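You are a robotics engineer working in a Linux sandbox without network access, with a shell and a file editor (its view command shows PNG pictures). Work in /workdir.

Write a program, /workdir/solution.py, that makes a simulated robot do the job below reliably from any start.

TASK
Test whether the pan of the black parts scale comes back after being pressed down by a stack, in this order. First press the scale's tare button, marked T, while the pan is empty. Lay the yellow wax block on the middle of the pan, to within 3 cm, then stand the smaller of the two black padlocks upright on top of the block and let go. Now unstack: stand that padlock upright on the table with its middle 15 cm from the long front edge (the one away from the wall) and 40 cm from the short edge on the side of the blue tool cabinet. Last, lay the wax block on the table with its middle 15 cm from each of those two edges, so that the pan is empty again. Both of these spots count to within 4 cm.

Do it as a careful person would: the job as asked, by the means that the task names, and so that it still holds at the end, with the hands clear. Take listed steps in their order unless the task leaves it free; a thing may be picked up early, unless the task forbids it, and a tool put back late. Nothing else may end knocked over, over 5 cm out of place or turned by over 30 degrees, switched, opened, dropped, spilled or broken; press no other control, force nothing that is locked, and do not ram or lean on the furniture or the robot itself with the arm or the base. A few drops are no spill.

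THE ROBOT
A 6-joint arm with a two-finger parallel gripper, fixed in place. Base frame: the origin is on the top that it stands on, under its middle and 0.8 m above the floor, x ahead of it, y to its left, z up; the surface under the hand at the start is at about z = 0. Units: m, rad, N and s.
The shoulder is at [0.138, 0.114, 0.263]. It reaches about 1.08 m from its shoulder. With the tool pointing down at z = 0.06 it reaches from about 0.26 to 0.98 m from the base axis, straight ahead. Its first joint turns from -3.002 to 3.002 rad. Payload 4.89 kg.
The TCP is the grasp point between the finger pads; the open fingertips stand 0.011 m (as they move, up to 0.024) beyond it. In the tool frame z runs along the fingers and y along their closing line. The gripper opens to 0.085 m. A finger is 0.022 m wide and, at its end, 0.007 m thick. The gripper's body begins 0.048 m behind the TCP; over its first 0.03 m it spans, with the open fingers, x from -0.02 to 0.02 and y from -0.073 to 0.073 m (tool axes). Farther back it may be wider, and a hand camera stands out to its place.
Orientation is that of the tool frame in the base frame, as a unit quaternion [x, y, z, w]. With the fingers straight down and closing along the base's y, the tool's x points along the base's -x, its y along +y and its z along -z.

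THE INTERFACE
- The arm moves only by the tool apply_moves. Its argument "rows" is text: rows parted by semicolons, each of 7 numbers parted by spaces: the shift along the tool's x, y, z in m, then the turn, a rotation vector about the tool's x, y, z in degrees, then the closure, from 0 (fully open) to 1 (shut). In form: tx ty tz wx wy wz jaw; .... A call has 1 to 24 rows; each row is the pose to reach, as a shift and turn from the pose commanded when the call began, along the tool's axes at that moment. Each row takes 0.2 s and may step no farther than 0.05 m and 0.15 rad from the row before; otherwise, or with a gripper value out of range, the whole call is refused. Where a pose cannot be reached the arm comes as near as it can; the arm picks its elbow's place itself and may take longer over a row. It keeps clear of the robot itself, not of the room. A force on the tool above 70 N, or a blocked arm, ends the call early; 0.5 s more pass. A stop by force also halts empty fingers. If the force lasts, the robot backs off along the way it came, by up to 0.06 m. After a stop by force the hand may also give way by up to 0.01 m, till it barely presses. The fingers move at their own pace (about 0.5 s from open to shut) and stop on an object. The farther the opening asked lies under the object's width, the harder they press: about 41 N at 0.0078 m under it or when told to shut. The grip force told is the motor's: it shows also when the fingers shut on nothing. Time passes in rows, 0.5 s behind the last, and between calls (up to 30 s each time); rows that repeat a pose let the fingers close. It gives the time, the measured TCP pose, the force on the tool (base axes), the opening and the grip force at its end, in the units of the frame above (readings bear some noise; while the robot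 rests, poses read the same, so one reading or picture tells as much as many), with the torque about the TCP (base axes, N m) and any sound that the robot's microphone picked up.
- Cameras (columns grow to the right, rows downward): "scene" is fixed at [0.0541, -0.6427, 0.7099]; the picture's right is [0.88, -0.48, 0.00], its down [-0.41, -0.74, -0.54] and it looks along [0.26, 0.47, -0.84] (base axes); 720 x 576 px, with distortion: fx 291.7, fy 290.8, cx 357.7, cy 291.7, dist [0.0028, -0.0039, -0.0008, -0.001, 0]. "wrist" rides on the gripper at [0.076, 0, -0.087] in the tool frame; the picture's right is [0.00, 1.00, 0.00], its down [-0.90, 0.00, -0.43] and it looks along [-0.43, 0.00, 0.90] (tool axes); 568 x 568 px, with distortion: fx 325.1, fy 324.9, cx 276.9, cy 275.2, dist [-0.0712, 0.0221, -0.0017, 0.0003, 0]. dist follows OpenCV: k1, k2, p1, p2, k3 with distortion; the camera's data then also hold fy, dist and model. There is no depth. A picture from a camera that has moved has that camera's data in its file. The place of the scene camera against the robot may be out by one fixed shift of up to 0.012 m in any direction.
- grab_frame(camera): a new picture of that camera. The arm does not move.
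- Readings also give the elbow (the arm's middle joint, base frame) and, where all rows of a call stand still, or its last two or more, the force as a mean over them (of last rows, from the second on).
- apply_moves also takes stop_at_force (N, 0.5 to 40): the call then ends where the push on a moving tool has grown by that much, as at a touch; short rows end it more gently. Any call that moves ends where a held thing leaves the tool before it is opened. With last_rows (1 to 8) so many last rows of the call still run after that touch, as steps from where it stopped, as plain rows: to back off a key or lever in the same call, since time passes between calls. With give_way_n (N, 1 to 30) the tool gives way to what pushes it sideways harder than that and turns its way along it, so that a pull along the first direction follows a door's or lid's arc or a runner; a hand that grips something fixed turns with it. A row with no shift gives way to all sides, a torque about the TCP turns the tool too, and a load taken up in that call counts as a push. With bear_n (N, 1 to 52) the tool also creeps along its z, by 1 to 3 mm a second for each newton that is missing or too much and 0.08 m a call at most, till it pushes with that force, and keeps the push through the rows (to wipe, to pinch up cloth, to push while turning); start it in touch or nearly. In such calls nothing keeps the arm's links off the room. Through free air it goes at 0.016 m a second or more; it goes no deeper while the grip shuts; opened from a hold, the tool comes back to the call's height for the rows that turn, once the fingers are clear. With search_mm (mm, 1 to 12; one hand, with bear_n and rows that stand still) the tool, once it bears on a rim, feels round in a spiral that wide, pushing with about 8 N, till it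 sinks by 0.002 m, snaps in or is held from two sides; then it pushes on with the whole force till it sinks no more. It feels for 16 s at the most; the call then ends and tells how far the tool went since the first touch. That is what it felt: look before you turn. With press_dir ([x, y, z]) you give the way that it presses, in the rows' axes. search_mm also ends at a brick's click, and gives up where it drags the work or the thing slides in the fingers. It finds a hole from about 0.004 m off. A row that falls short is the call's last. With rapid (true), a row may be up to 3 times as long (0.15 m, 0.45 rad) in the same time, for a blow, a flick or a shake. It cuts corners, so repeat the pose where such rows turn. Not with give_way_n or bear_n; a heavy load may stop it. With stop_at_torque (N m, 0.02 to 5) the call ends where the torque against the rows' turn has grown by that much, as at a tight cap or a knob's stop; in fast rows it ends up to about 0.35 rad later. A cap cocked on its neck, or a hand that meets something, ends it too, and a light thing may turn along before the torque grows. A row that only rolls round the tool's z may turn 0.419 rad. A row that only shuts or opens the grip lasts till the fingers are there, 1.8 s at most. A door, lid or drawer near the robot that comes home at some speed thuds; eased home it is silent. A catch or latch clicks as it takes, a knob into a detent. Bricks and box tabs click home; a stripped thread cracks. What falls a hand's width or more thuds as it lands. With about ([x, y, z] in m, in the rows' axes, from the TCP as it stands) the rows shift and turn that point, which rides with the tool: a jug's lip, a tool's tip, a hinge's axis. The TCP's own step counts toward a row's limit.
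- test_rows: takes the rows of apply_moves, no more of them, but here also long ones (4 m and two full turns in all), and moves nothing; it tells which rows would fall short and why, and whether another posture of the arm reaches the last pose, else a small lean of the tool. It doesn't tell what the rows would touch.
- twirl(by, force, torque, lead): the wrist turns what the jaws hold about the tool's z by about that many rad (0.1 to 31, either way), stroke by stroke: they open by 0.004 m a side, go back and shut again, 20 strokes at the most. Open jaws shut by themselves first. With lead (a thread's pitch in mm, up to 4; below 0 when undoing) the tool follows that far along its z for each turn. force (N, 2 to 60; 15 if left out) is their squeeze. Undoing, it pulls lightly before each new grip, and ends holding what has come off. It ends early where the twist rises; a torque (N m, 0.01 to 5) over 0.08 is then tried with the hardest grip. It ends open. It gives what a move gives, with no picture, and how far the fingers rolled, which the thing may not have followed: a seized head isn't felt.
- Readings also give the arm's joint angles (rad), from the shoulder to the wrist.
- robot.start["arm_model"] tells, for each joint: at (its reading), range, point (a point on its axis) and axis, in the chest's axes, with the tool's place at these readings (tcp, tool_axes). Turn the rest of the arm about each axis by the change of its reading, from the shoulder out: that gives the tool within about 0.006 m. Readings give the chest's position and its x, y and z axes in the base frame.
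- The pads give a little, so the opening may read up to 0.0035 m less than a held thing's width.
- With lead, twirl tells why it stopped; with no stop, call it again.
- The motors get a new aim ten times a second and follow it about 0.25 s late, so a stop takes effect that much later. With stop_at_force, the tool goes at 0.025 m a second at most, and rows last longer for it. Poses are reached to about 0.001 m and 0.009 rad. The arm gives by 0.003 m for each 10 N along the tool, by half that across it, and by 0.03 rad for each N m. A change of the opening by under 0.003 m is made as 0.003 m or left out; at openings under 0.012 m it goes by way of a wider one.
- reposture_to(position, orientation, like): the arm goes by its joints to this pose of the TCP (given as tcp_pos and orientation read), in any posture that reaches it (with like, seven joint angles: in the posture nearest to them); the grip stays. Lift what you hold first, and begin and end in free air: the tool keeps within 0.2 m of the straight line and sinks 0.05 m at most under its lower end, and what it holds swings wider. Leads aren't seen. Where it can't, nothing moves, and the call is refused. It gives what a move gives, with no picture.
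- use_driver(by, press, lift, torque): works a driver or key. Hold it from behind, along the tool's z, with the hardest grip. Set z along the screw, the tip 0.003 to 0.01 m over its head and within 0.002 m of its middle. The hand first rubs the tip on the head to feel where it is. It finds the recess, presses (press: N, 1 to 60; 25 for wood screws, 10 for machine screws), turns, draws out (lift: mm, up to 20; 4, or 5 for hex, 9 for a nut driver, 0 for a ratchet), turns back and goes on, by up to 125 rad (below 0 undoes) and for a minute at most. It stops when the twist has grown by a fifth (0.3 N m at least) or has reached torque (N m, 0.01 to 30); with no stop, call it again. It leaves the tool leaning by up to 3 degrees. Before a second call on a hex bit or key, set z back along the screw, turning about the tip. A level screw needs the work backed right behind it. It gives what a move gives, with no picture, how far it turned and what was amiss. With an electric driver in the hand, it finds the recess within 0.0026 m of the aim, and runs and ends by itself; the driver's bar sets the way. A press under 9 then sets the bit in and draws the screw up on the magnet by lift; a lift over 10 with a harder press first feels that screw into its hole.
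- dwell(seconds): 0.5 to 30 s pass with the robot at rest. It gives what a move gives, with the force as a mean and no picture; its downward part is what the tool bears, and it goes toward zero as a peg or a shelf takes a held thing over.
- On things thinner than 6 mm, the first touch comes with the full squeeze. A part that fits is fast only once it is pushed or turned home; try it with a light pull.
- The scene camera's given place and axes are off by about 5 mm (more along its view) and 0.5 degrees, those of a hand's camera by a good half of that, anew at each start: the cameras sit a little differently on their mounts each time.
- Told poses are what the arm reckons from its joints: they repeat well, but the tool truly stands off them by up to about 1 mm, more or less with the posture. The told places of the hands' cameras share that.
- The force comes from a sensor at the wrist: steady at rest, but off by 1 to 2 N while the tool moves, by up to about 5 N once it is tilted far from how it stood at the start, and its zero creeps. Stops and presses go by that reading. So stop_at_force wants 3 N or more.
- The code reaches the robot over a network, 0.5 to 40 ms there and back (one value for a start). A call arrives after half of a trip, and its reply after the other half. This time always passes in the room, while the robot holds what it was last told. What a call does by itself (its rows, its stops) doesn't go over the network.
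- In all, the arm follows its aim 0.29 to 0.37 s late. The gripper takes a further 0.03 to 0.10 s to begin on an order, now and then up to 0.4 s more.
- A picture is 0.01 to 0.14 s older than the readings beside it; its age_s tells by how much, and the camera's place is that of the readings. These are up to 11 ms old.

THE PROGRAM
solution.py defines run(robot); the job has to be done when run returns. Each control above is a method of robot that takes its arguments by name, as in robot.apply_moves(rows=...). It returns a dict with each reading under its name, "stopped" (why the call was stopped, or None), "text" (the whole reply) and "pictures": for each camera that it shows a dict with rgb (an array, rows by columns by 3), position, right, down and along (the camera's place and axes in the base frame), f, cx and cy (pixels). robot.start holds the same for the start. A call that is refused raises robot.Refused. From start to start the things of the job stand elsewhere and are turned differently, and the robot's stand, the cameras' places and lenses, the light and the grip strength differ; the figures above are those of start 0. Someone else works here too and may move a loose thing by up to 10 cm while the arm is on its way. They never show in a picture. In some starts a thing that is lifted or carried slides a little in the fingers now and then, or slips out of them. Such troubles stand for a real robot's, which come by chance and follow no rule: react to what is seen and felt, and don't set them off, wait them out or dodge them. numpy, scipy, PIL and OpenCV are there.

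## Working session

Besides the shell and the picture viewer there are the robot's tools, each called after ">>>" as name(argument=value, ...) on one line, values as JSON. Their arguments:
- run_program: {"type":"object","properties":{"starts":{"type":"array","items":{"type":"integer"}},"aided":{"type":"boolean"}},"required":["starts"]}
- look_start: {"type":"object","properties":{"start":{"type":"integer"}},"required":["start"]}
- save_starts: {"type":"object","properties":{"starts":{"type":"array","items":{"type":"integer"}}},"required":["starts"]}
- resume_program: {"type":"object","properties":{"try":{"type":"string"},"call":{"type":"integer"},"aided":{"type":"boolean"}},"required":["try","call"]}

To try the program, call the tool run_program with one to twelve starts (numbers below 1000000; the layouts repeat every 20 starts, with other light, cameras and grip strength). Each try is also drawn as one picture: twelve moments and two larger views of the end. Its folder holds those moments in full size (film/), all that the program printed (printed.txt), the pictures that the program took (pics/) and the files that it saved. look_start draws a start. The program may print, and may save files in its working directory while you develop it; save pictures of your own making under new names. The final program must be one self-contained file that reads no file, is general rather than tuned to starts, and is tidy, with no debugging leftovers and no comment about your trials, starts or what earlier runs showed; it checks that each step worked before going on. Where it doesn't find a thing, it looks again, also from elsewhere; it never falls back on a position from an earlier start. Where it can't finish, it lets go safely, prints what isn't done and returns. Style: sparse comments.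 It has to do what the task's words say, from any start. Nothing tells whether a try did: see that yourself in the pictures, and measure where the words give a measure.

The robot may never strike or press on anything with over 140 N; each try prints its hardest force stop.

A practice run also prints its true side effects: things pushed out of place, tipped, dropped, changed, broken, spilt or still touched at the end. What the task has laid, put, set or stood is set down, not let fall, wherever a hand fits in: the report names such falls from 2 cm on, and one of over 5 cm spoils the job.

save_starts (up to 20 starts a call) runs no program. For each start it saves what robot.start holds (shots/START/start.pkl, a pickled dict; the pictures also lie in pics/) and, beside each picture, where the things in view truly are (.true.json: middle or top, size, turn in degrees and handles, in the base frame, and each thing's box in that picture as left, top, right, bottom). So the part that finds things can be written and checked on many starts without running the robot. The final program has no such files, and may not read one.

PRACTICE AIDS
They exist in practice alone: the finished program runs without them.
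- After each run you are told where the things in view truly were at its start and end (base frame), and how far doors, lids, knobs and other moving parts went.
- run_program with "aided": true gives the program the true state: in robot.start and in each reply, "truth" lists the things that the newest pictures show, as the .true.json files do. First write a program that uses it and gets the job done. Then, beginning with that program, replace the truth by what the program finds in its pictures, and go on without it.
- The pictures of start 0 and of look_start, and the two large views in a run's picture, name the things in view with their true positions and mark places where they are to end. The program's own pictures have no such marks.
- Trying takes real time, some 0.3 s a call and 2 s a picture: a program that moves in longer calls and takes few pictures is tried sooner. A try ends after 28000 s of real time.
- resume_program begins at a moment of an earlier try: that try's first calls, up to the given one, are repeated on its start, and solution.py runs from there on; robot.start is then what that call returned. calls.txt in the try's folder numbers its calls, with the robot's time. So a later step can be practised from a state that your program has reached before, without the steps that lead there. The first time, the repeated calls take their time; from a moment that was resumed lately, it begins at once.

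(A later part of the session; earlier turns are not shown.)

View /workdir/v/sc0.png

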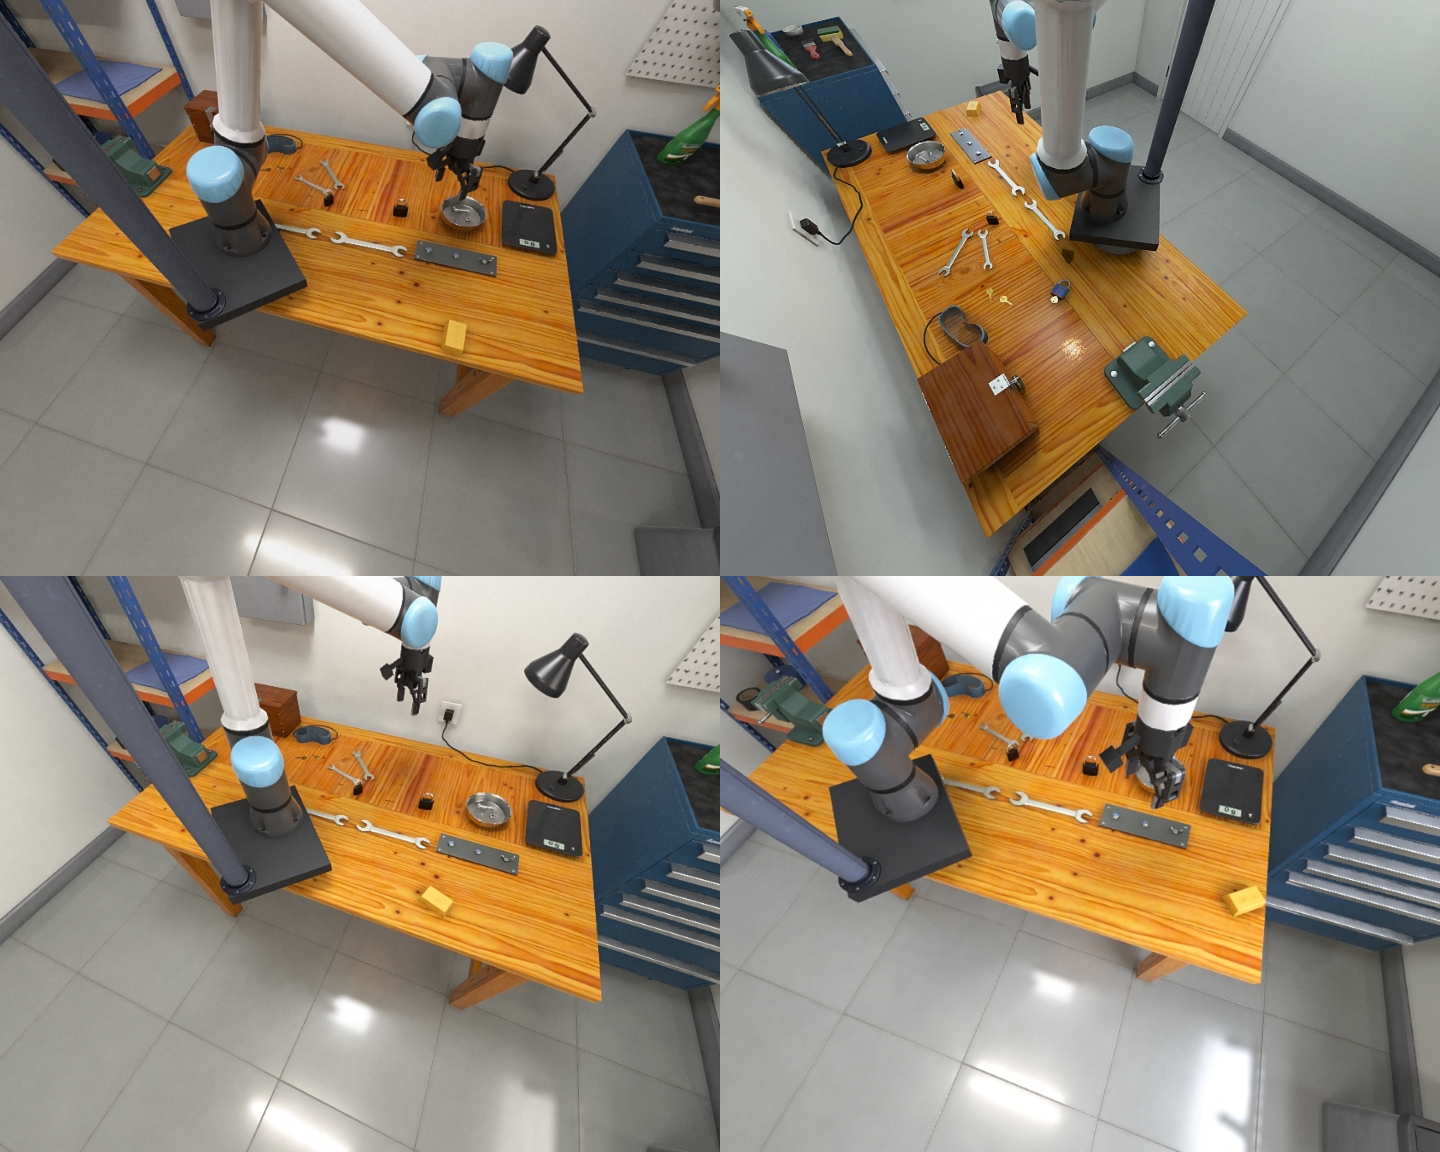

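View /workdir/v/sc1.png

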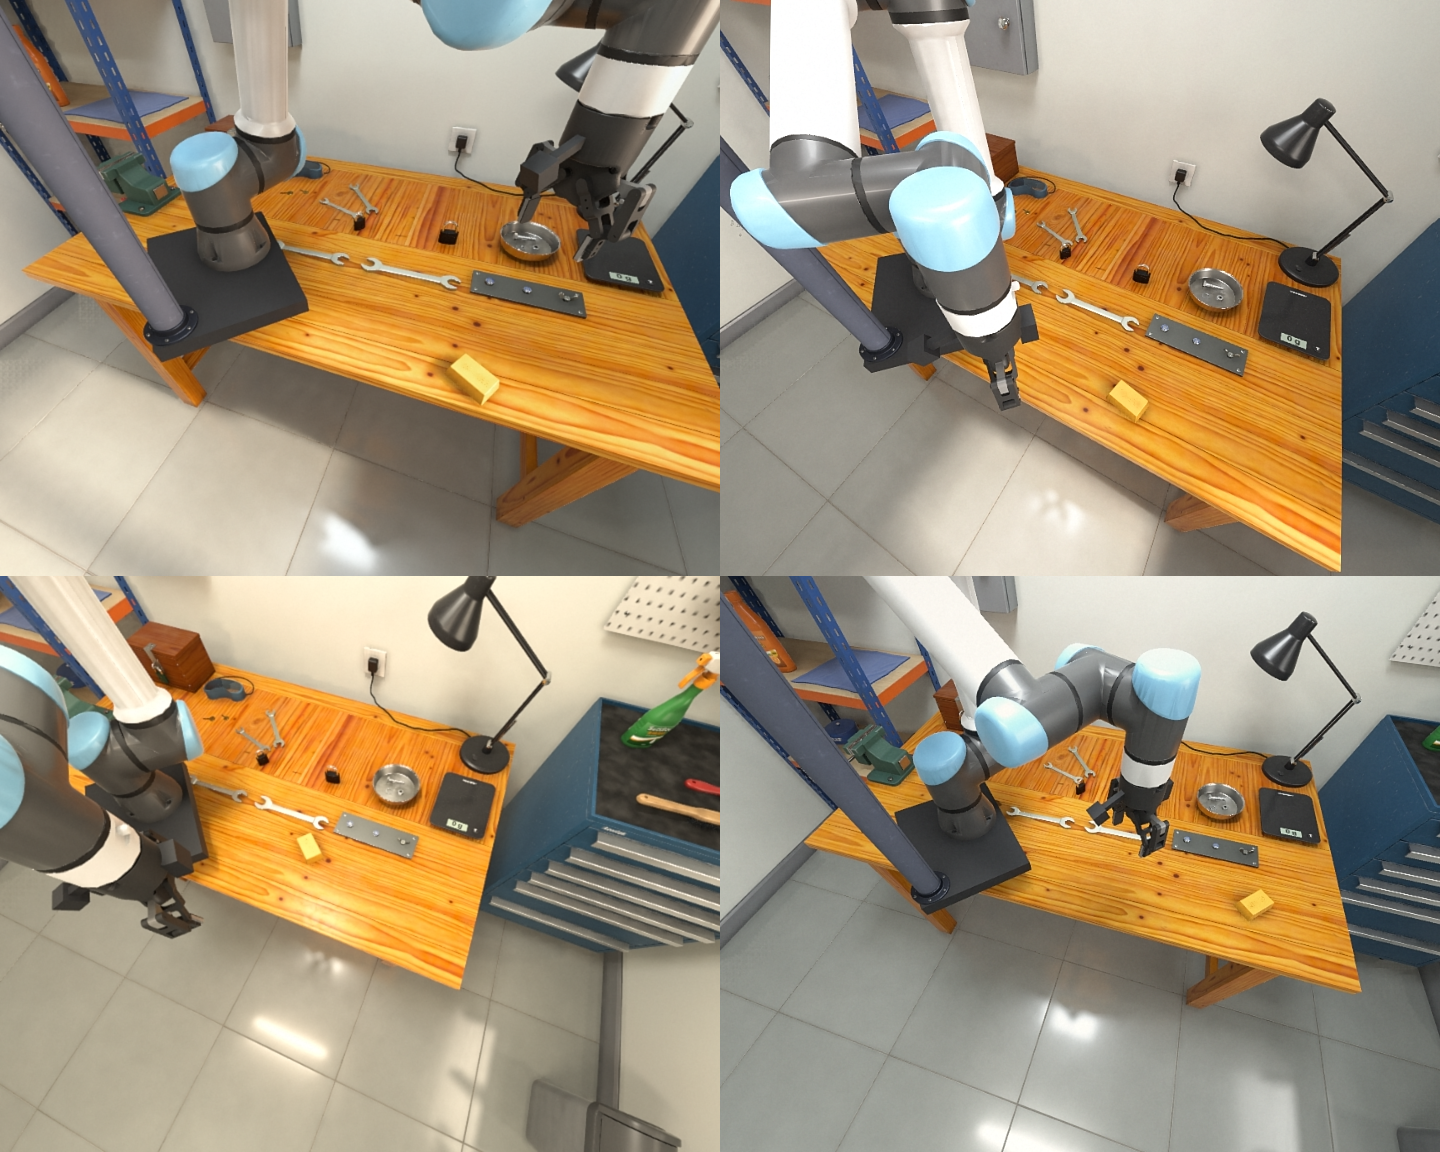

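View /workdir/v/sc2.png

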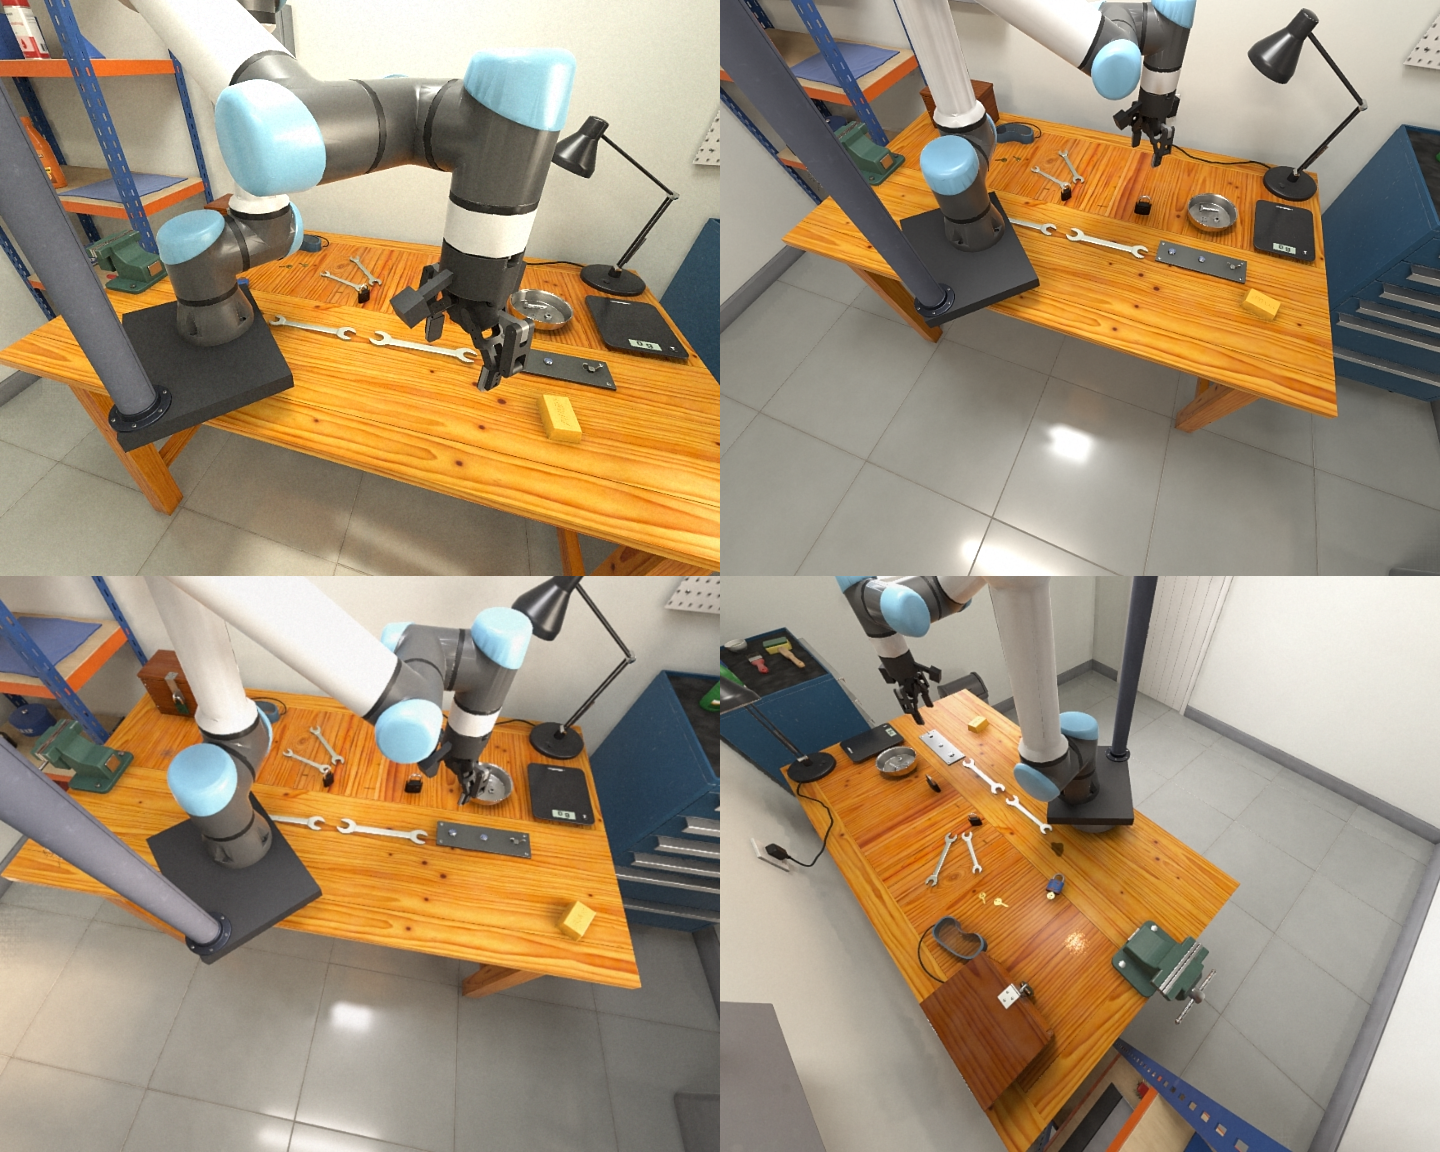

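View /workdir/v/sc3.png

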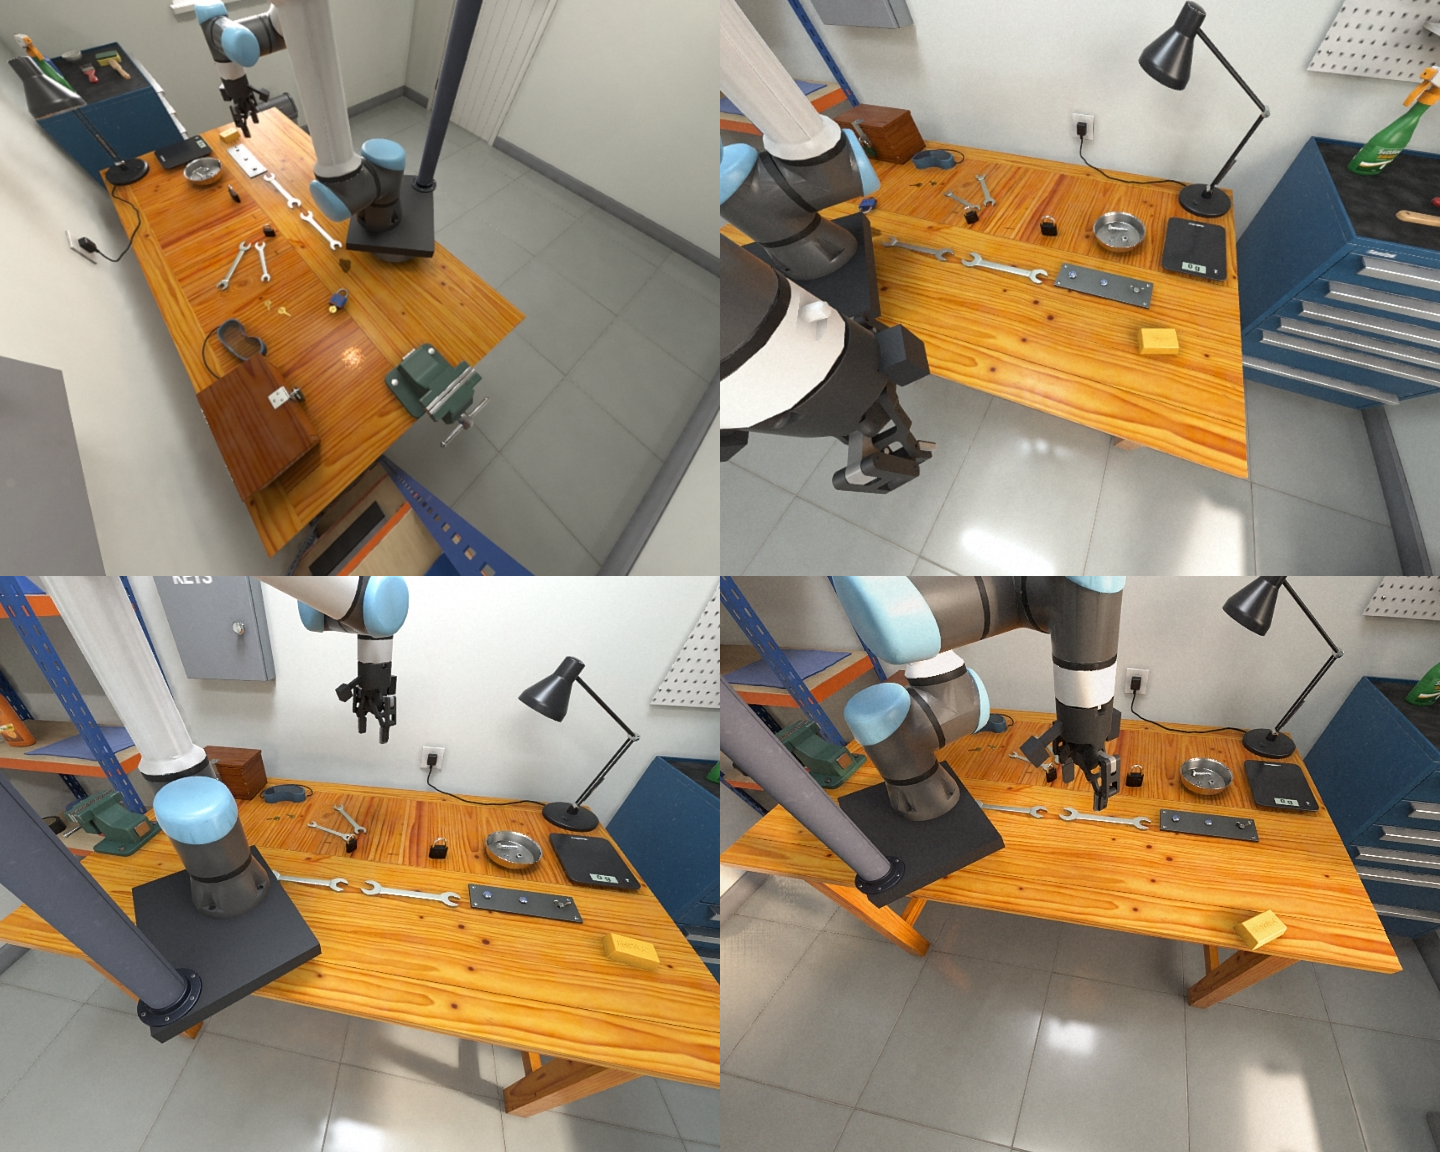

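```bash
cd /workdir; cat > geo.py <<'E'
import pickle,json,cv2,numpy as np
def load(i):
    s=pickle.load(open(f'shots/{i}/start.pkl','rb'))
    t={o['name']:o for o in json.load(open(f'shots/{i}/pics/000_scene.true.json'))['things']}
    return s,t
def KR(p):
    K=np.array([[p['f'],0,p['cx']],[0,p['fy'],p['cy']],[0,0,1]]);R=np.array([p['right'],p['down'],p['along']]);return K,R
def proj(p,X):
    K,R=KR(p);Y=(np.asarray(X,float).reshape(-1,3)-p['position'])@R.T
    return cv2.projectPoints(Y,np.zeros(3),np.zeros(3),K,np.array(p['dist'],float))[0].reshape(-1,2)
def ray(p,uv):
    K,R=KR(p);n=cv2.undistortPoints(np.array(uv,float).reshape(-1,1,2),K,np.array(p['dist'],float)).reshape(-1,2)
    d=np.c_[n,np.ones(len(n))]@R;return d/np.linalg.norm(d,axis=1)[:,None]
E
cat > t1.py <<'E'
from geo import *
def tri(obs):
    A=np.zeros((3,3));b=np.zeros(3)
    for i,uv in obs:
        s,t=load(i);p=s['pictures']['scene'];d=ray(p,uv)[0];o=p['position']-np.array(t['wooden table top']['top'])+[0.371,0.089,0]
        M=np.eye(3)-np.outer(d,d);A+=M;b+=M@o
    return np.linalg.solve(A,b).round(3)
print('head',tri([(2,(548,102)),(5,(570,145)),(6,(453,48)),(13,(445,63)),(1,(55,75)),(12,(50,98)),(14,(545,123))]))
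print('elbow',tri([(2,(628,143)),(5,(668,196)),(6,(547,101)),(13,(546,112)),(14,(636,161))]))
print('base',tri([(2,(560,207)),(5,(589,266)),(6,(484,177)),(13,(485,198)),(1,(128,152))]))
ims=[]
for i in (0,1,6,13):
    s,t=load(i);p=s['pictures']['scene'];c=np.array(t['wooden table top']['top'])
    u=np.array([.7071,-.7071,0]);v=np.array([.7071,.7071,0])
    a,b=np.meshgrid(np.arange(-1.1,1.3,.003),np.arange(.7,-.7,-.003))
    X=c+a[...,None]*u+b[...,None]*v
    uv=proj(p,X).reshape(a.shape+(2,)).astype('f4')
    im=cv2.remap(p['rgb'][...,::-1].copy(),uv[...,0],uv[...,1],1)
    cv2.rectangle(im,(int((1.1-.78)/.003),int((.7-.435)/.003)),(int((1.1+.78)/.003),int((.7+.435)/.003)),(0,255,0))
    ims.append(im)
cv2.imwrite('v/a.png',np.vstack([np.hstack(ims[:2]),np.hstack(ims[2:])]))
ims=[load(i)[0]['pictures']['wrist']['rgb'][...,::-1] for i in (0,3,4,9,12,18)]
cv2.imwrite('v/b.png',np.vstack([np.hstack(ims[:3]),np.hstack(ims[3:])]))
E
python3 t1.py
```

```text
head [ 0.933 -0.005  0.349]
elbow [ 1.11  -0.194  0.276]
base [ 1.091 -0.157  0.014]
```

View /workdir/v/a.png

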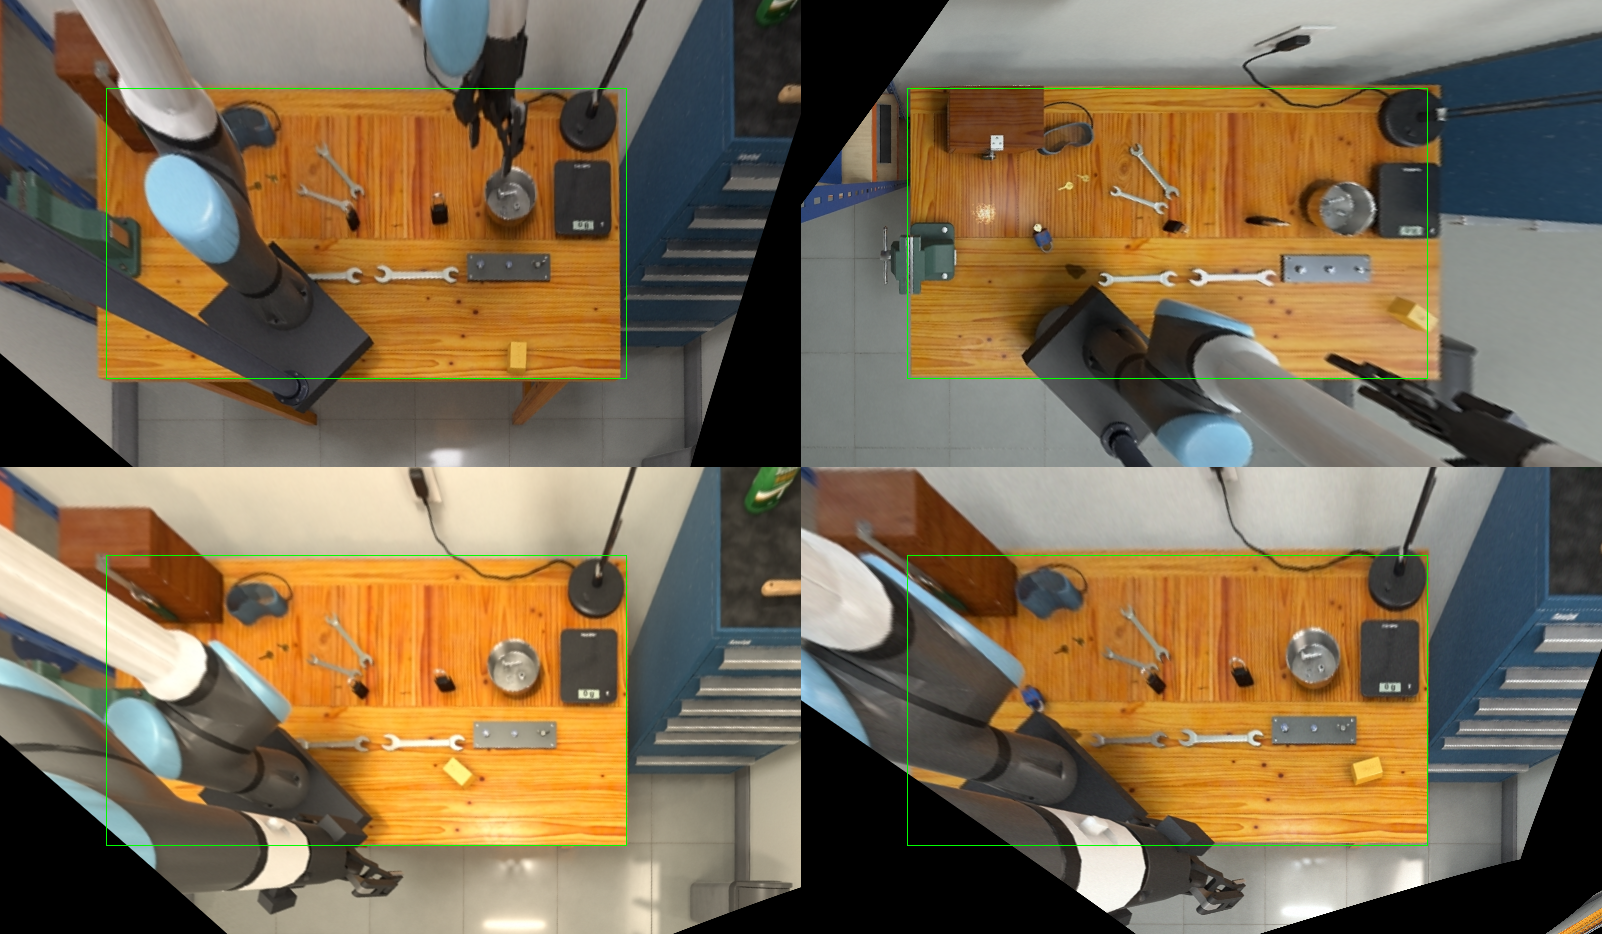

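View /workdir/v/b.png

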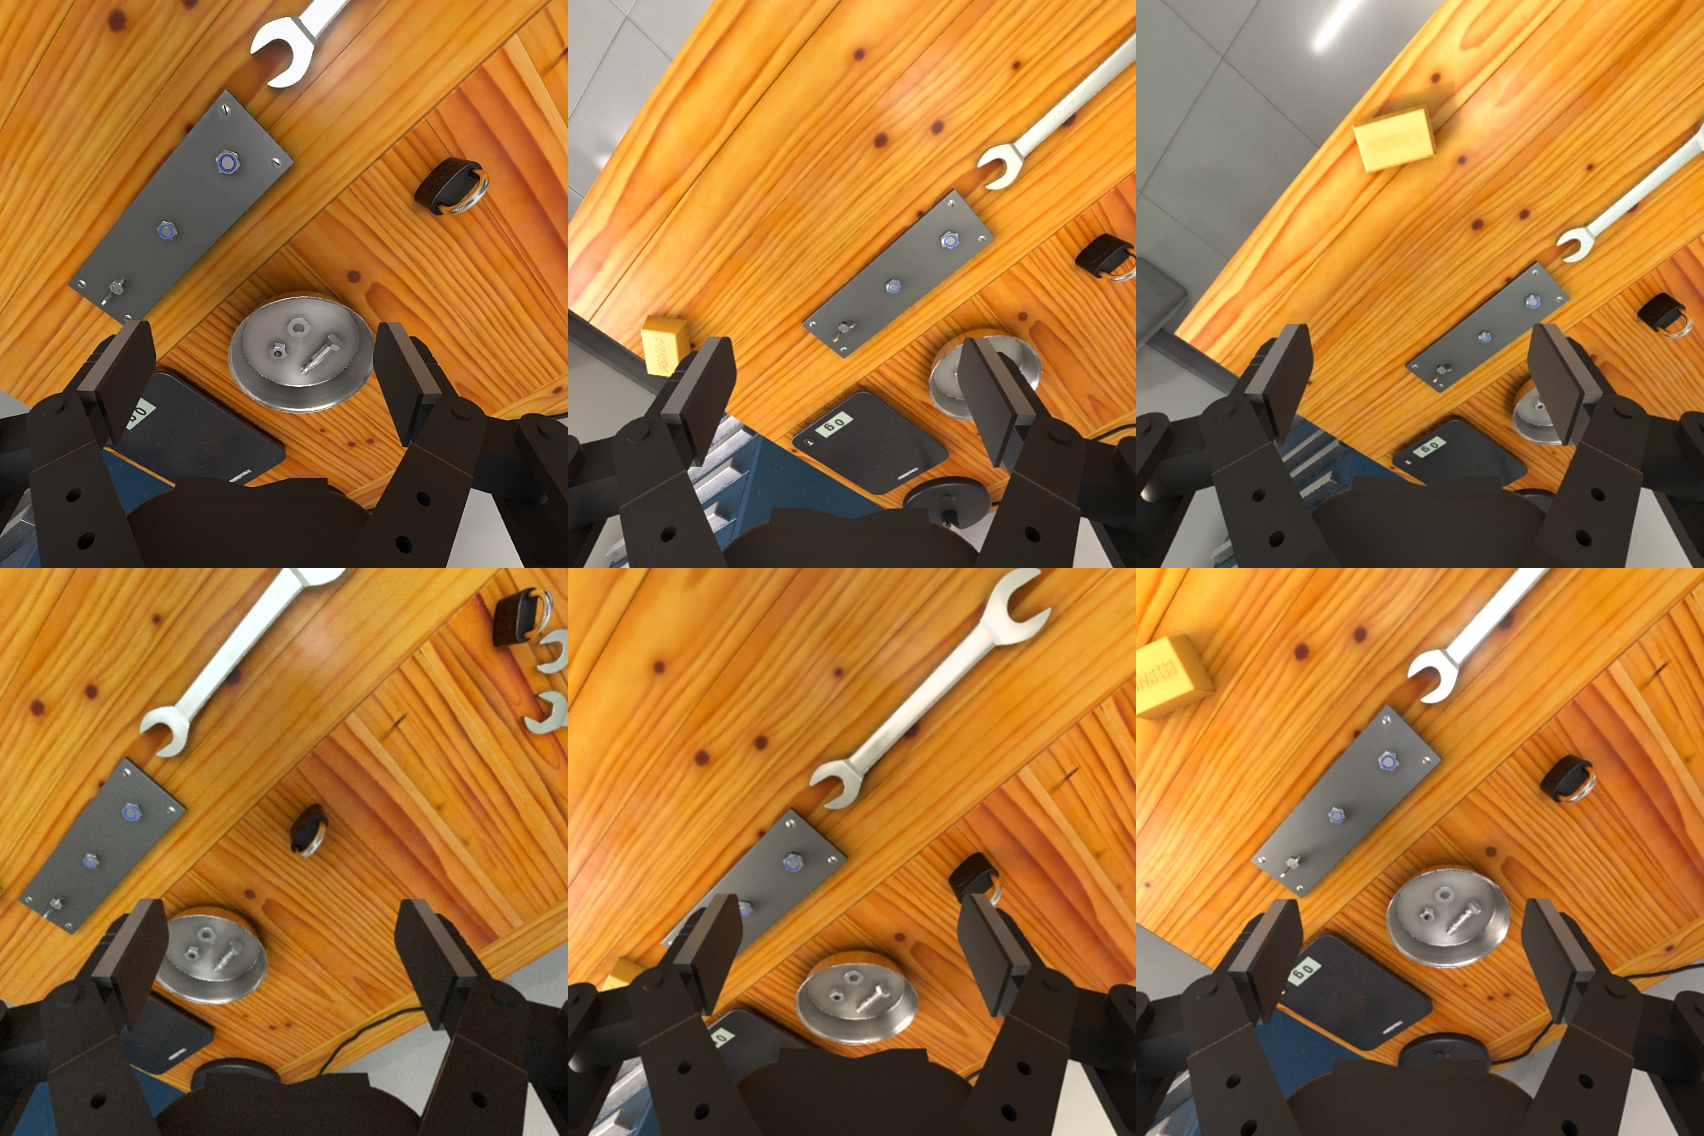

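```bash
cd /workdir; cat > kin.py <<'E'
import numpy as np
from scipy.spatial.transform import Rotation
UP=np.array([0.,0.,1.])
def wrap(a): return (a+np.pi)%(2*np.pi)-np.pi
def tool_axes(heading,tilt):
    h=np.array([np.cos(heading),np.sin(heading),0.])
    z=np.sin(tilt)*h-np.cos(tilt)*UP; x=np.cos(tilt)*h+np.sin(tilt)*UP
    return np.column_stack([x,np.cross(z,x),z])
class Kin:
    def __init__(s,start):
        m=start['arm_model'];P=np.array(m['point']);A=np.array(m['axis'])
        s.range=np.array(m['range']);n=A[1]
        flat=lambda v:np.linalg.norm(v-(v@n)*n)
        s.hub=P[0]+start['chest position']
        s.upper=flat(P[3]-P[1]);s.fore=flat(P[4]-P[3])
        s.side=(P[5]-P[0])@n
        d=np.array(m['tcp'])-P[5]
        s.neck=-d@A[5];s.hand=d@A[6]
    def ik(s,p,R):
        z=R[:,2];w=p-s.hand*z-s.hub;r=np.hypot(*w[:2])
        if r<=s.side: return None
        j1=np.arctan2(w[1],w[0])-np.arcsin(s.side/r)
        u=np.array([np.cos(j1),np.sin(j1),0]);n=np.cross(UP,u)
        d=np.cross(z,n);d/=np.linalg.norm(d)
        k=w-s.neck*d;a,b=k@u,k[2]
        c=(a*a+b*b-s.upper**2-s.fore**2)/(2*s.upper*s.fore)
        if abs(c)>1:return None
        j4=np.arccos(c);j2=np.arctan2(a,b)-np.arctan2(s.fore*np.sin(j4),s.upper+s.fore*c)
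        j5=j2+j4+np.arctan2(d[2],d@u)
        j7=np.arctan2(np.cross(-d,R[:,0])@z,-d@R[:,0])
        return np.array([j1,j2,0,j4,j5,np.arccos(z@n),j7,a,b])
E
cat > t2.py <<'E'
from geo import *;from kin import *
np.set_printoptions(precision=2,suppress=True,linewidth=200)
s,t=load(0);k=Kin(s);print(vars(k))
print(k.ik(np.array(s['tcp_pos']),Rotation.from_quat(s['orientation']).as_matrix()),s['joint angles'])
for name,p in (('button',[.954,-.481,.045]),('pan',[.989,-.369,.045]),('panhi',[.989,-.369,.16]),('b15',[.919,-.517,.045]),('pan0',[.918,-.298,.045])):
    p=np.array(p);az=np.arctan2(p[1],p[0]-.06)
    for tilt in (20,25,30,35):
        print(name,tilt,*[k.ik(p,tool_axes(az+o,np.radians(tilt))) for o in (0.1,-0.45)])
for p in ([.373,.116,.03],[.444,.045,.03],[.408,.01,.03]):
  for tilt in (0,25,30):
    for hd in (10,190): print(p,tilt,hd,k.ik(np.array(p),tool_axes(np.radians(hd),np.radians(tilt))))
for i in range(20):
    s,t=load(i);w=t['wax block'];p=np.array(w['centre']);p[2]=.03
    print(i,*[k.ik(p,tool_axes(np.radians(w['yaw']+o),np.radians(28))) for o in (0,180)])
E
python3 t2.py
```

```text
{'range': array([[-2.97,  2.97],
       [-1.66,  1.95],
       [ 0.  ,  0.  ],
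       [ 0.03,  2.86],
       [-1.15,  4.76],
       [-2.97,  2.97],
       [-3.05,  3.05]]), 'hub': array([0.06, 0.  , 0.26]), 'upper': np.float64(0.4250251297643902), 'fore': np.float64(0.39196097836076244), 'side': np.float64(0.13397295), 'neck': np.float64(0.10005453999999998), 'hand': np.float64(0.24210146000000002)}
[-0.6   0.3   0.    1.86  2.16  1.57 -0.6   0.45  0.19] [-0.597, 0.3, 0.0, 1.857, 2.159, 1.573, -0.599]
button 20 None None
button 25 [-0.65  1.53  0.    0.19  2.14  1.46  2.91  0.81 -0.04] None
button 30 [-0.66  1.44  0.    0.42  2.37  1.44  2.91  0.8  -0.06] [-0.58  1.53  0.    0.23  2.26  1.75 -2.83  0.81 -0.06]
button 35 [-0.66  1.41  0.    0.54  2.54  1.42  2.92  0.78 -0.08] [-0.58  1.48  0.    0.39  2.44  1.78 -2.84  0.8  -0.07]
pan 20 [-0.53  1.51  0.    0.19  2.04  1.48  2.9   0.81 -0.02] None
pan 25 [-0.54  1.41  0.    0.44  2.27  1.46  2.9   0.8  -0.04] [-0.48  1.47  0.    0.3   2.19  1.72 -2.82  0.81 -0.04]
pan 30 [-0.54  1.37  0.    0.57  2.45  1.44  2.91  0.78 -0.06] [-0.47  1.42  0.    0.46  2.37  1.75 -2.83  0.79 -0.06]
pan 35 [-0.55  1.35  0.    0.67  2.61  1.42  2.92  0.77 -0.08] [-0.46  1.4   0.    0.55  2.53  1.78 -2.84  0.78 -0.07]
panhi 20 None None
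panhi 25 [-0.54  1.28  0.    0.41  2.11  1.46  2.9   0.8   0.08] [-0.48  1.36  0.    0.25  2.02  1.72 -2.82  0.81  0.08]
panhi 30 [-0.54  1.22  0.    0.57  2.3   1.44  2.91  0.78  0.06] [-0.47  1.28  0.    0.45  2.23  1.75 -2.83  0.79  0.06]
panhi 35 [-0.55  1.19  0.    0.69  2.47  1.42  2.92  0.77  0.04] [-0.46  1.24  0.    0.57  2.4   1.78 -2.84  0.78  0.04]
b15 20 [-0.7   1.56  0.    0.08  1.98  1.48  2.9   0.82 -0.02] None
b15 25 [-0.7   1.43  0.    0.4   2.25  1.46  2.9   0.8  -0.04] [-0.64  1.5   0.    0.25  2.16  1.72 -2.82  0.81 -0.04]
b15 30 [-0.71  1.38  0.    0.55  2.44  1.44  2.91  0.78 -0.06] [-0.63  1.44  0.    0.42  2.36  1.75 -2.83  0.8  -0.06]
b15 35 [-0.71  1.36  0.    0.65  2.6   1.42  2.92  0.77 -0.08] [-0.63  1.41  0.    0.53  2.52  1.78 -2.84  0.79 -0.07]
pan0 20 [-0.51  1.13  0.    0.98  2.45  1.48  2.88  0.72 -0.02] [-0.45  1.15  0.    0.94  2.42  1.68 -2.83  0.73 -0.02]
pan0 25 [-0.51  1.12  0.    1.06  2.6   1.45  2.89  0.7  -0.04] [-0.44  1.14  0.    1.01  2.57  1.71 -2.83  0.71 -0.04]
pan0 30 [-0.52  1.12  0.    1.13  2.75  1.43  2.89  0.69 -0.06] [-0.44  1.14  0.    1.07  2.7   1.74 -2.84  0.7  -0.06]
pan0 35 [-0.53  1.12  0.    1.18  2.89  1.4   2.9   0.68 -0.08] [-0.43  1.15  0.    1.11  2.84  1.77 -2.85  0.69 -0.07]
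[0.373, 0.116, 0.03] 0 10 [-0.06  0.36  0.    2.64  3.    1.57  2.91  0.21  0.01]
[0.373, 0.116, 0.03] 0 190 [-0.06  0.36  0.    2.64  3.    1.57 -0.23  0.21  0.01]
[0.373, 0.116, 0.03] 25 10 [-0.18  0.92  0.    2.87  4.21  1.42  2.82  0.1  -0.05]
[0.373, 0.116, 0.03] 25 190 [-0.    0.41  0.    2.33  2.31  1.64 -0.16  0.32  0.03]
[0.373, 0.116, 0.03] 30 10 [-0.21  1.15  0.    2.89  4.53  1.38  2.8   0.08 -0.07]
[0.373, 0.116, 0.03] 30 190 [ 0.01  0.45  0.    2.27  2.2   1.65 -0.15  0.35  0.03]
[0.444, 0.045, 0.03] 0 10 [-0.24  0.41  0.    2.49  2.9   1.57  2.73  0.26  0.01]
[0.444, 0.045, 0.03] 0 190 [-0.24  0.41  0.    2.49  2.9   1.57 -0.41  0.26  0.01]
[0.444, 0.045, 0.03] 25 10 [-0.39  0.7   0.    2.74  3.82  1.34  2.62  0.16 -0.05]
[0.444, 0.045, 0.03] 25 190 [-0.15  0.49  0.    2.18  2.25  1.71 -0.29  0.38  0.03]
[0.444, 0.045, 0.03] 30 10 [-0.44  0.84  0.    2.77  4.05  1.28  2.59  0.14 -0.07]
[0.444, 0.045, 0.03] 30 190 [-0.14  0.52  0.    2.11  2.14  1.72 -0.27  0.4   0.02]
[0.408, 0.01, 0.03] 0 10 [-0.37  0.37  0.    2.6   2.97  1.57  2.6   0.22  0.01]
[0.408, 0.01, 0.03] 0 190 [-0.37  0.37  0.    2.6   2.97  1.57 -0.54  0.22  0.01]
[0.408, 0.01, 0.03] 25 10 [-0.6   0.8   0.    2.85  3.97  1.27  2.41  0.11 -0.05]
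[0.408, 0.01, 0.03] 25 190 [-0.24  0.44  0.    2.29  2.33  1.74 -0.38  0.34  0.03]
[0.408, 0.01, 0.03] 30 10 [-0.67  1.    0.    2.89  4.25  1.19  2.37  0.09 -0.06]
[0.408, 0.01, 0.03] 30 190 [-0.22  0.47  0.    2.23  2.21  1.77 -0.35  0.36  0.02]
0 [-1.32  0.76  0.    1.7   2.21  1.15  1.01  0.54  0.01] [-0.98  0.78  0.    1.8   2.66  2.05 -1.75  0.51 -0.03]
1 None [-0.81  1.26  0.    0.82  2.49  1.84 -2.6   0.75 -0.06]
2 [-1.13  0.69  0.    1.75  1.95  1.58 -0.01  0.52  0.03] [-1.14  0.7   0.    2.39  3.58  1.56  3.13  0.29 -0.07]
3 None [-1.    1.1   0.    1.15  2.58  1.21  2.34  0.68 -0.05]
4 [-1.22  0.75  0.    1.63  1.89  1.52  0.09  0.56  0.03] [-1.17  0.71  0.    2.26  3.46  1.64 -3.    0.34 -0.07]
5 [-1.1   0.75  0.    1.63  1.89  1.6  -0.06  0.56  0.03] [-1.14  0.71  0.    2.3   3.49  1.52  3.04  0.33 -0.07]
6 [-0.79  0.66  0.    2.5   3.54  1.88 -2.49  0.25 -0.06] [-1.08  0.54  0.    2.09  2.17  1.38  0.38  0.41  0.02]
7 [-1.07  0.96  0.    1.43  2.65  1.15  2.14  0.62 -0.04] [-0.84  1.28  0.    0.57  1.5   1.92 -0.76  0.78  0.01]
8 [-0.78  0.88  0.    1.56  2.49  2.06 -1.7   0.58 -0.03] [-1.09  0.86  0.    1.48  2.13  1.13  1.09  0.6   0.  ]
9 [-0.82  0.92  0.    1.62  3.01  1.69 -2.91  0.56 -0.06] [-0.89  1.22  0.    0.66  1.4   1.48  0.17  0.77  0.03]
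10 [-1.12  0.99  0.    1.32  2.44  1.1   1.84  0.65 -0.03] [-0.86  1.23  0.    0.7   1.68  1.99 -1.01  0.77  0.01]
11 [-0.85  0.81  0.    1.76  2.76  2.02 -1.98  0.52 -0.04] [-1.16  0.84  0.    1.51  2.02  1.19  0.84  0.6   0.01]
12 None None
13 None [-0.94  0.96  0.    1.52  2.92  1.37  2.75  0.59 -0.06]
14 [-0.84  1.02  0.    1.37  2.88  1.63 -3.04  0.63 -0.07] None
15 [-1.3   0.95  0.    1.46  2.64  1.14  2.09  0.61 -0.04] [-1.06  1.23  0.    0.68  1.58  1.94 -0.8   0.77  0.01]
16 [-0.75  0.84  0.    1.67  2.63  2.04 -1.84  0.55 -0.03] [-1.06  0.85  0.    1.5   2.07  1.16  0.96  0.6   0.01]
17 [-1.3   0.81  0.    1.55  2.05  1.2   0.84  0.58  0.01] [-0.99  0.8   0.    1.8   2.78  2.02 -1.98  0.51 -0.04]
18 [-1.03  0.75  0.    2.1   3.33  1.68 -2.94  0.4  -0.07] [-1.1   0.85  0.    1.43  1.79  1.5   0.14  0.62  0.03]
19 [-1.26  0.77  0.    2.01  3.23  1.38  2.76  0.44 -0.06] [-1.13  0.94  0.    1.23  1.71  1.71 -0.26  0.67  0.03]
```

```bash
cd /workdir; cat kin.py > solution.py; cat >> solution.py <<'E'
import pickle
def run(robot):
    k=Kin(robot.start);S={'r':robot.start,'jaw':0.,'T':{}};log=[]
    def note(r,tag=''):
        S['r']=r if 'tcp_pos' in r else S['r']
        for o in r.get('truth',[]) if isinstance(r.get('truth'),list) else r.get('truth',{}).get('things',[]): S['T'][o['name']]=o
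        log.append((tag,r));return r
    note(robot.start,'start')
    S['pose']=np.r_[robot.start['tcp_pos'],np.pi,0.]
    def go(*wps,tag='',**kw):
        pts=[];a=S['pose']
        for b in wps:
            b=np.array(b,float);j=k.ik(b[:3],tool_axes(*b[3:]))
            b[3]=j[0]+np.pi+wrap(b[3]-j[0]-np.pi)
            n=int(np.ceil(max(np.linalg.norm(b[:3]-a[:3])/.028,np.linalg.norm(b[3:]-a[3:])/.085,2)))
            pts+=[a+(b-a)*(1-np.cos(np.pi*(i+1)/n))/2 for i in range(n)];a=b
        for i in range(0,len(pts),24):
            p=np.array(S['r']['tcp_pos']);R=Rotation.from_quat(S['r']['orientation']).as_matrix()
            rows=';'.join(' '.join('%.5f'%v for v in np.r_[R.T@(q[:3]-p),Rotation.from_matrix(R.T@tool_axes(*q[3:])).as_rotvec(degrees=True),S['jaw']]) for q in pts[i:i+24])
            r=note(robot.apply_moves(rows=rows,**kw),tag)
            if r['stopped']:break
        S['pose']=np.r_[r['tcp_pos'],a[3:]]
        print(tag,r['t'],'err',(np.array(r['tcp_pos'])-a[:3]).round(4),Rotation.from_matrix(Rotation.from_quat(r['orientation']).as_matrix()@tool_axes(*a[3:]).T).as_rotvec().round(4),r['force'],r['ft_torque'],r['grip_width'],r['grip_force'],r['stopped'],list(r.get('pictures',{})))
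        return r
    def jaw(w):
        S['jaw']=1-w/.085
        r=note(robot.apply_moves(rows='0 0 0 0 0 0 %.4f'%S['jaw']),'jaw');print('jaw',w,r['t'],r['grip_width'],r['grip_force'],r['force'])
    def look(tag,c='wrist'):
        r=note(robot.grab_frame(camera=c),tag);print('look',tag,[(n,S['T'][n]['centre'],S['T'][n]['yaw'],S['T'][n]['tilt']) for n in('wax block','small padlock')]);return r
    T=S['T'];tl=np.radians(27)
    def az(p):return np.arctan2(p[1],p[0]-.06)
    def best(p,yaw):
        c=[(h,k.ik(p,tool_axes(h,tl))) for h in (yaw,yaw+np.pi)]
        return min([(abs(j[3]-1.5),h) for h,j in c if j is not None and abs(j[6])<3.03])[1]
    c=np.array(T['wooden table top']['top']);u=np.array([.7071,-.7071,0]);v=np.array([.7071,.7071,0]);corner=c+.78*u-.435*v
    gw=corner-.15*u+.15*v;gp=corner-.4*u+.15*v
    r=go(np.r_[gw[:2],.25,az(gw)+.3,tl],tag='corner');print(r['text'],r.keys());r=look('corner');print(r['text'],r.keys());look('scene','scene')
    b=np.array(T['parts scale tare button']['handles'][0]);pan=np.array(T['parts scale pan']['top'])
    go(np.r_[(b+pan)[:2]/2-[.03,-.015],.16,az(b)+.2,tl]);look('scale')
    tb=np.radians(32);R=tool_axes(az(b)+.15,tb);tip=R@[-.011,0,.024]
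    go(np.r_[b-tip+.04*UP,az(b)+.15,tb]);look('button');jaw(0)
    go(np.r_[b-tip+.012*UP,az(b)+.15,tb]);look('button2')
    r=go(np.r_[b-tip-.008*UP,az(b)+.15,tb],stop_at_force=8,tag='press');print(r['text']);look('pressed');print(T['parts scale tare button'])
    go(np.r_[b-tip+.08*UP,az(b)+.15,tb]);jaw(.085);look('after')
    def pick(name,z,w,op,off):
        p=np.array(T[name]['centre']);h=best(p,np.radians(T[name]['yaw']))
        go(np.r_[p[:2],z+.11,h,tl]);look('over '+name)
        p=np.array(T[name]['centre']);h=best(p,np.radians(T[name]['yaw']));p[:2]-=off*np.array([np.cos(h),np.sin(h)])
        go(np.r_[p[:2],z+.05,h,tl]);look('near '+name);jaw(op)
        go(np.r_[p[:2],z,h,tl],stop_at_force=10,tag='down');look('around '+name);jaw(w);look('grip '+name)
        go(np.r_[p[:2],.12,h,tl],tag='lift');look('lift '+name)
    def place(p,z,h,op):
        go(np.r_[p[:2],.12,h,tl],tag='carry');look('carried')
        go(np.r_[p[:2],z+.012,h,tl])
        r=go(np.r_[p[:2],z-.006,h,tl],stop_at_force=4,tag='place');print(r['text']);look('placed');jaw(op)
        go(np.r_[p[:2],.15,h,tl]);jaw(.085);look('left')
    pick('wax block',.029,.045,.085,.004);place(pan,.029+.018,az(pan)+.15,.085)
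    pick('small padlock',.037,.0,.045,.007);place(pan,.037+.046,az(pan)+.15,.045);look('stack','scene')
    pick('small padlock',.037+.046,.0,.045,.007);place(gp,.037,az(gp)+1.,.045)
    pick('wax block',.029+.018,.045,.085,.004);place(gw,.029,az(gw)+.5,.085)
    pickle.dump(log,open('log.pkl','wb'))
E
```

```text
(no output)
```

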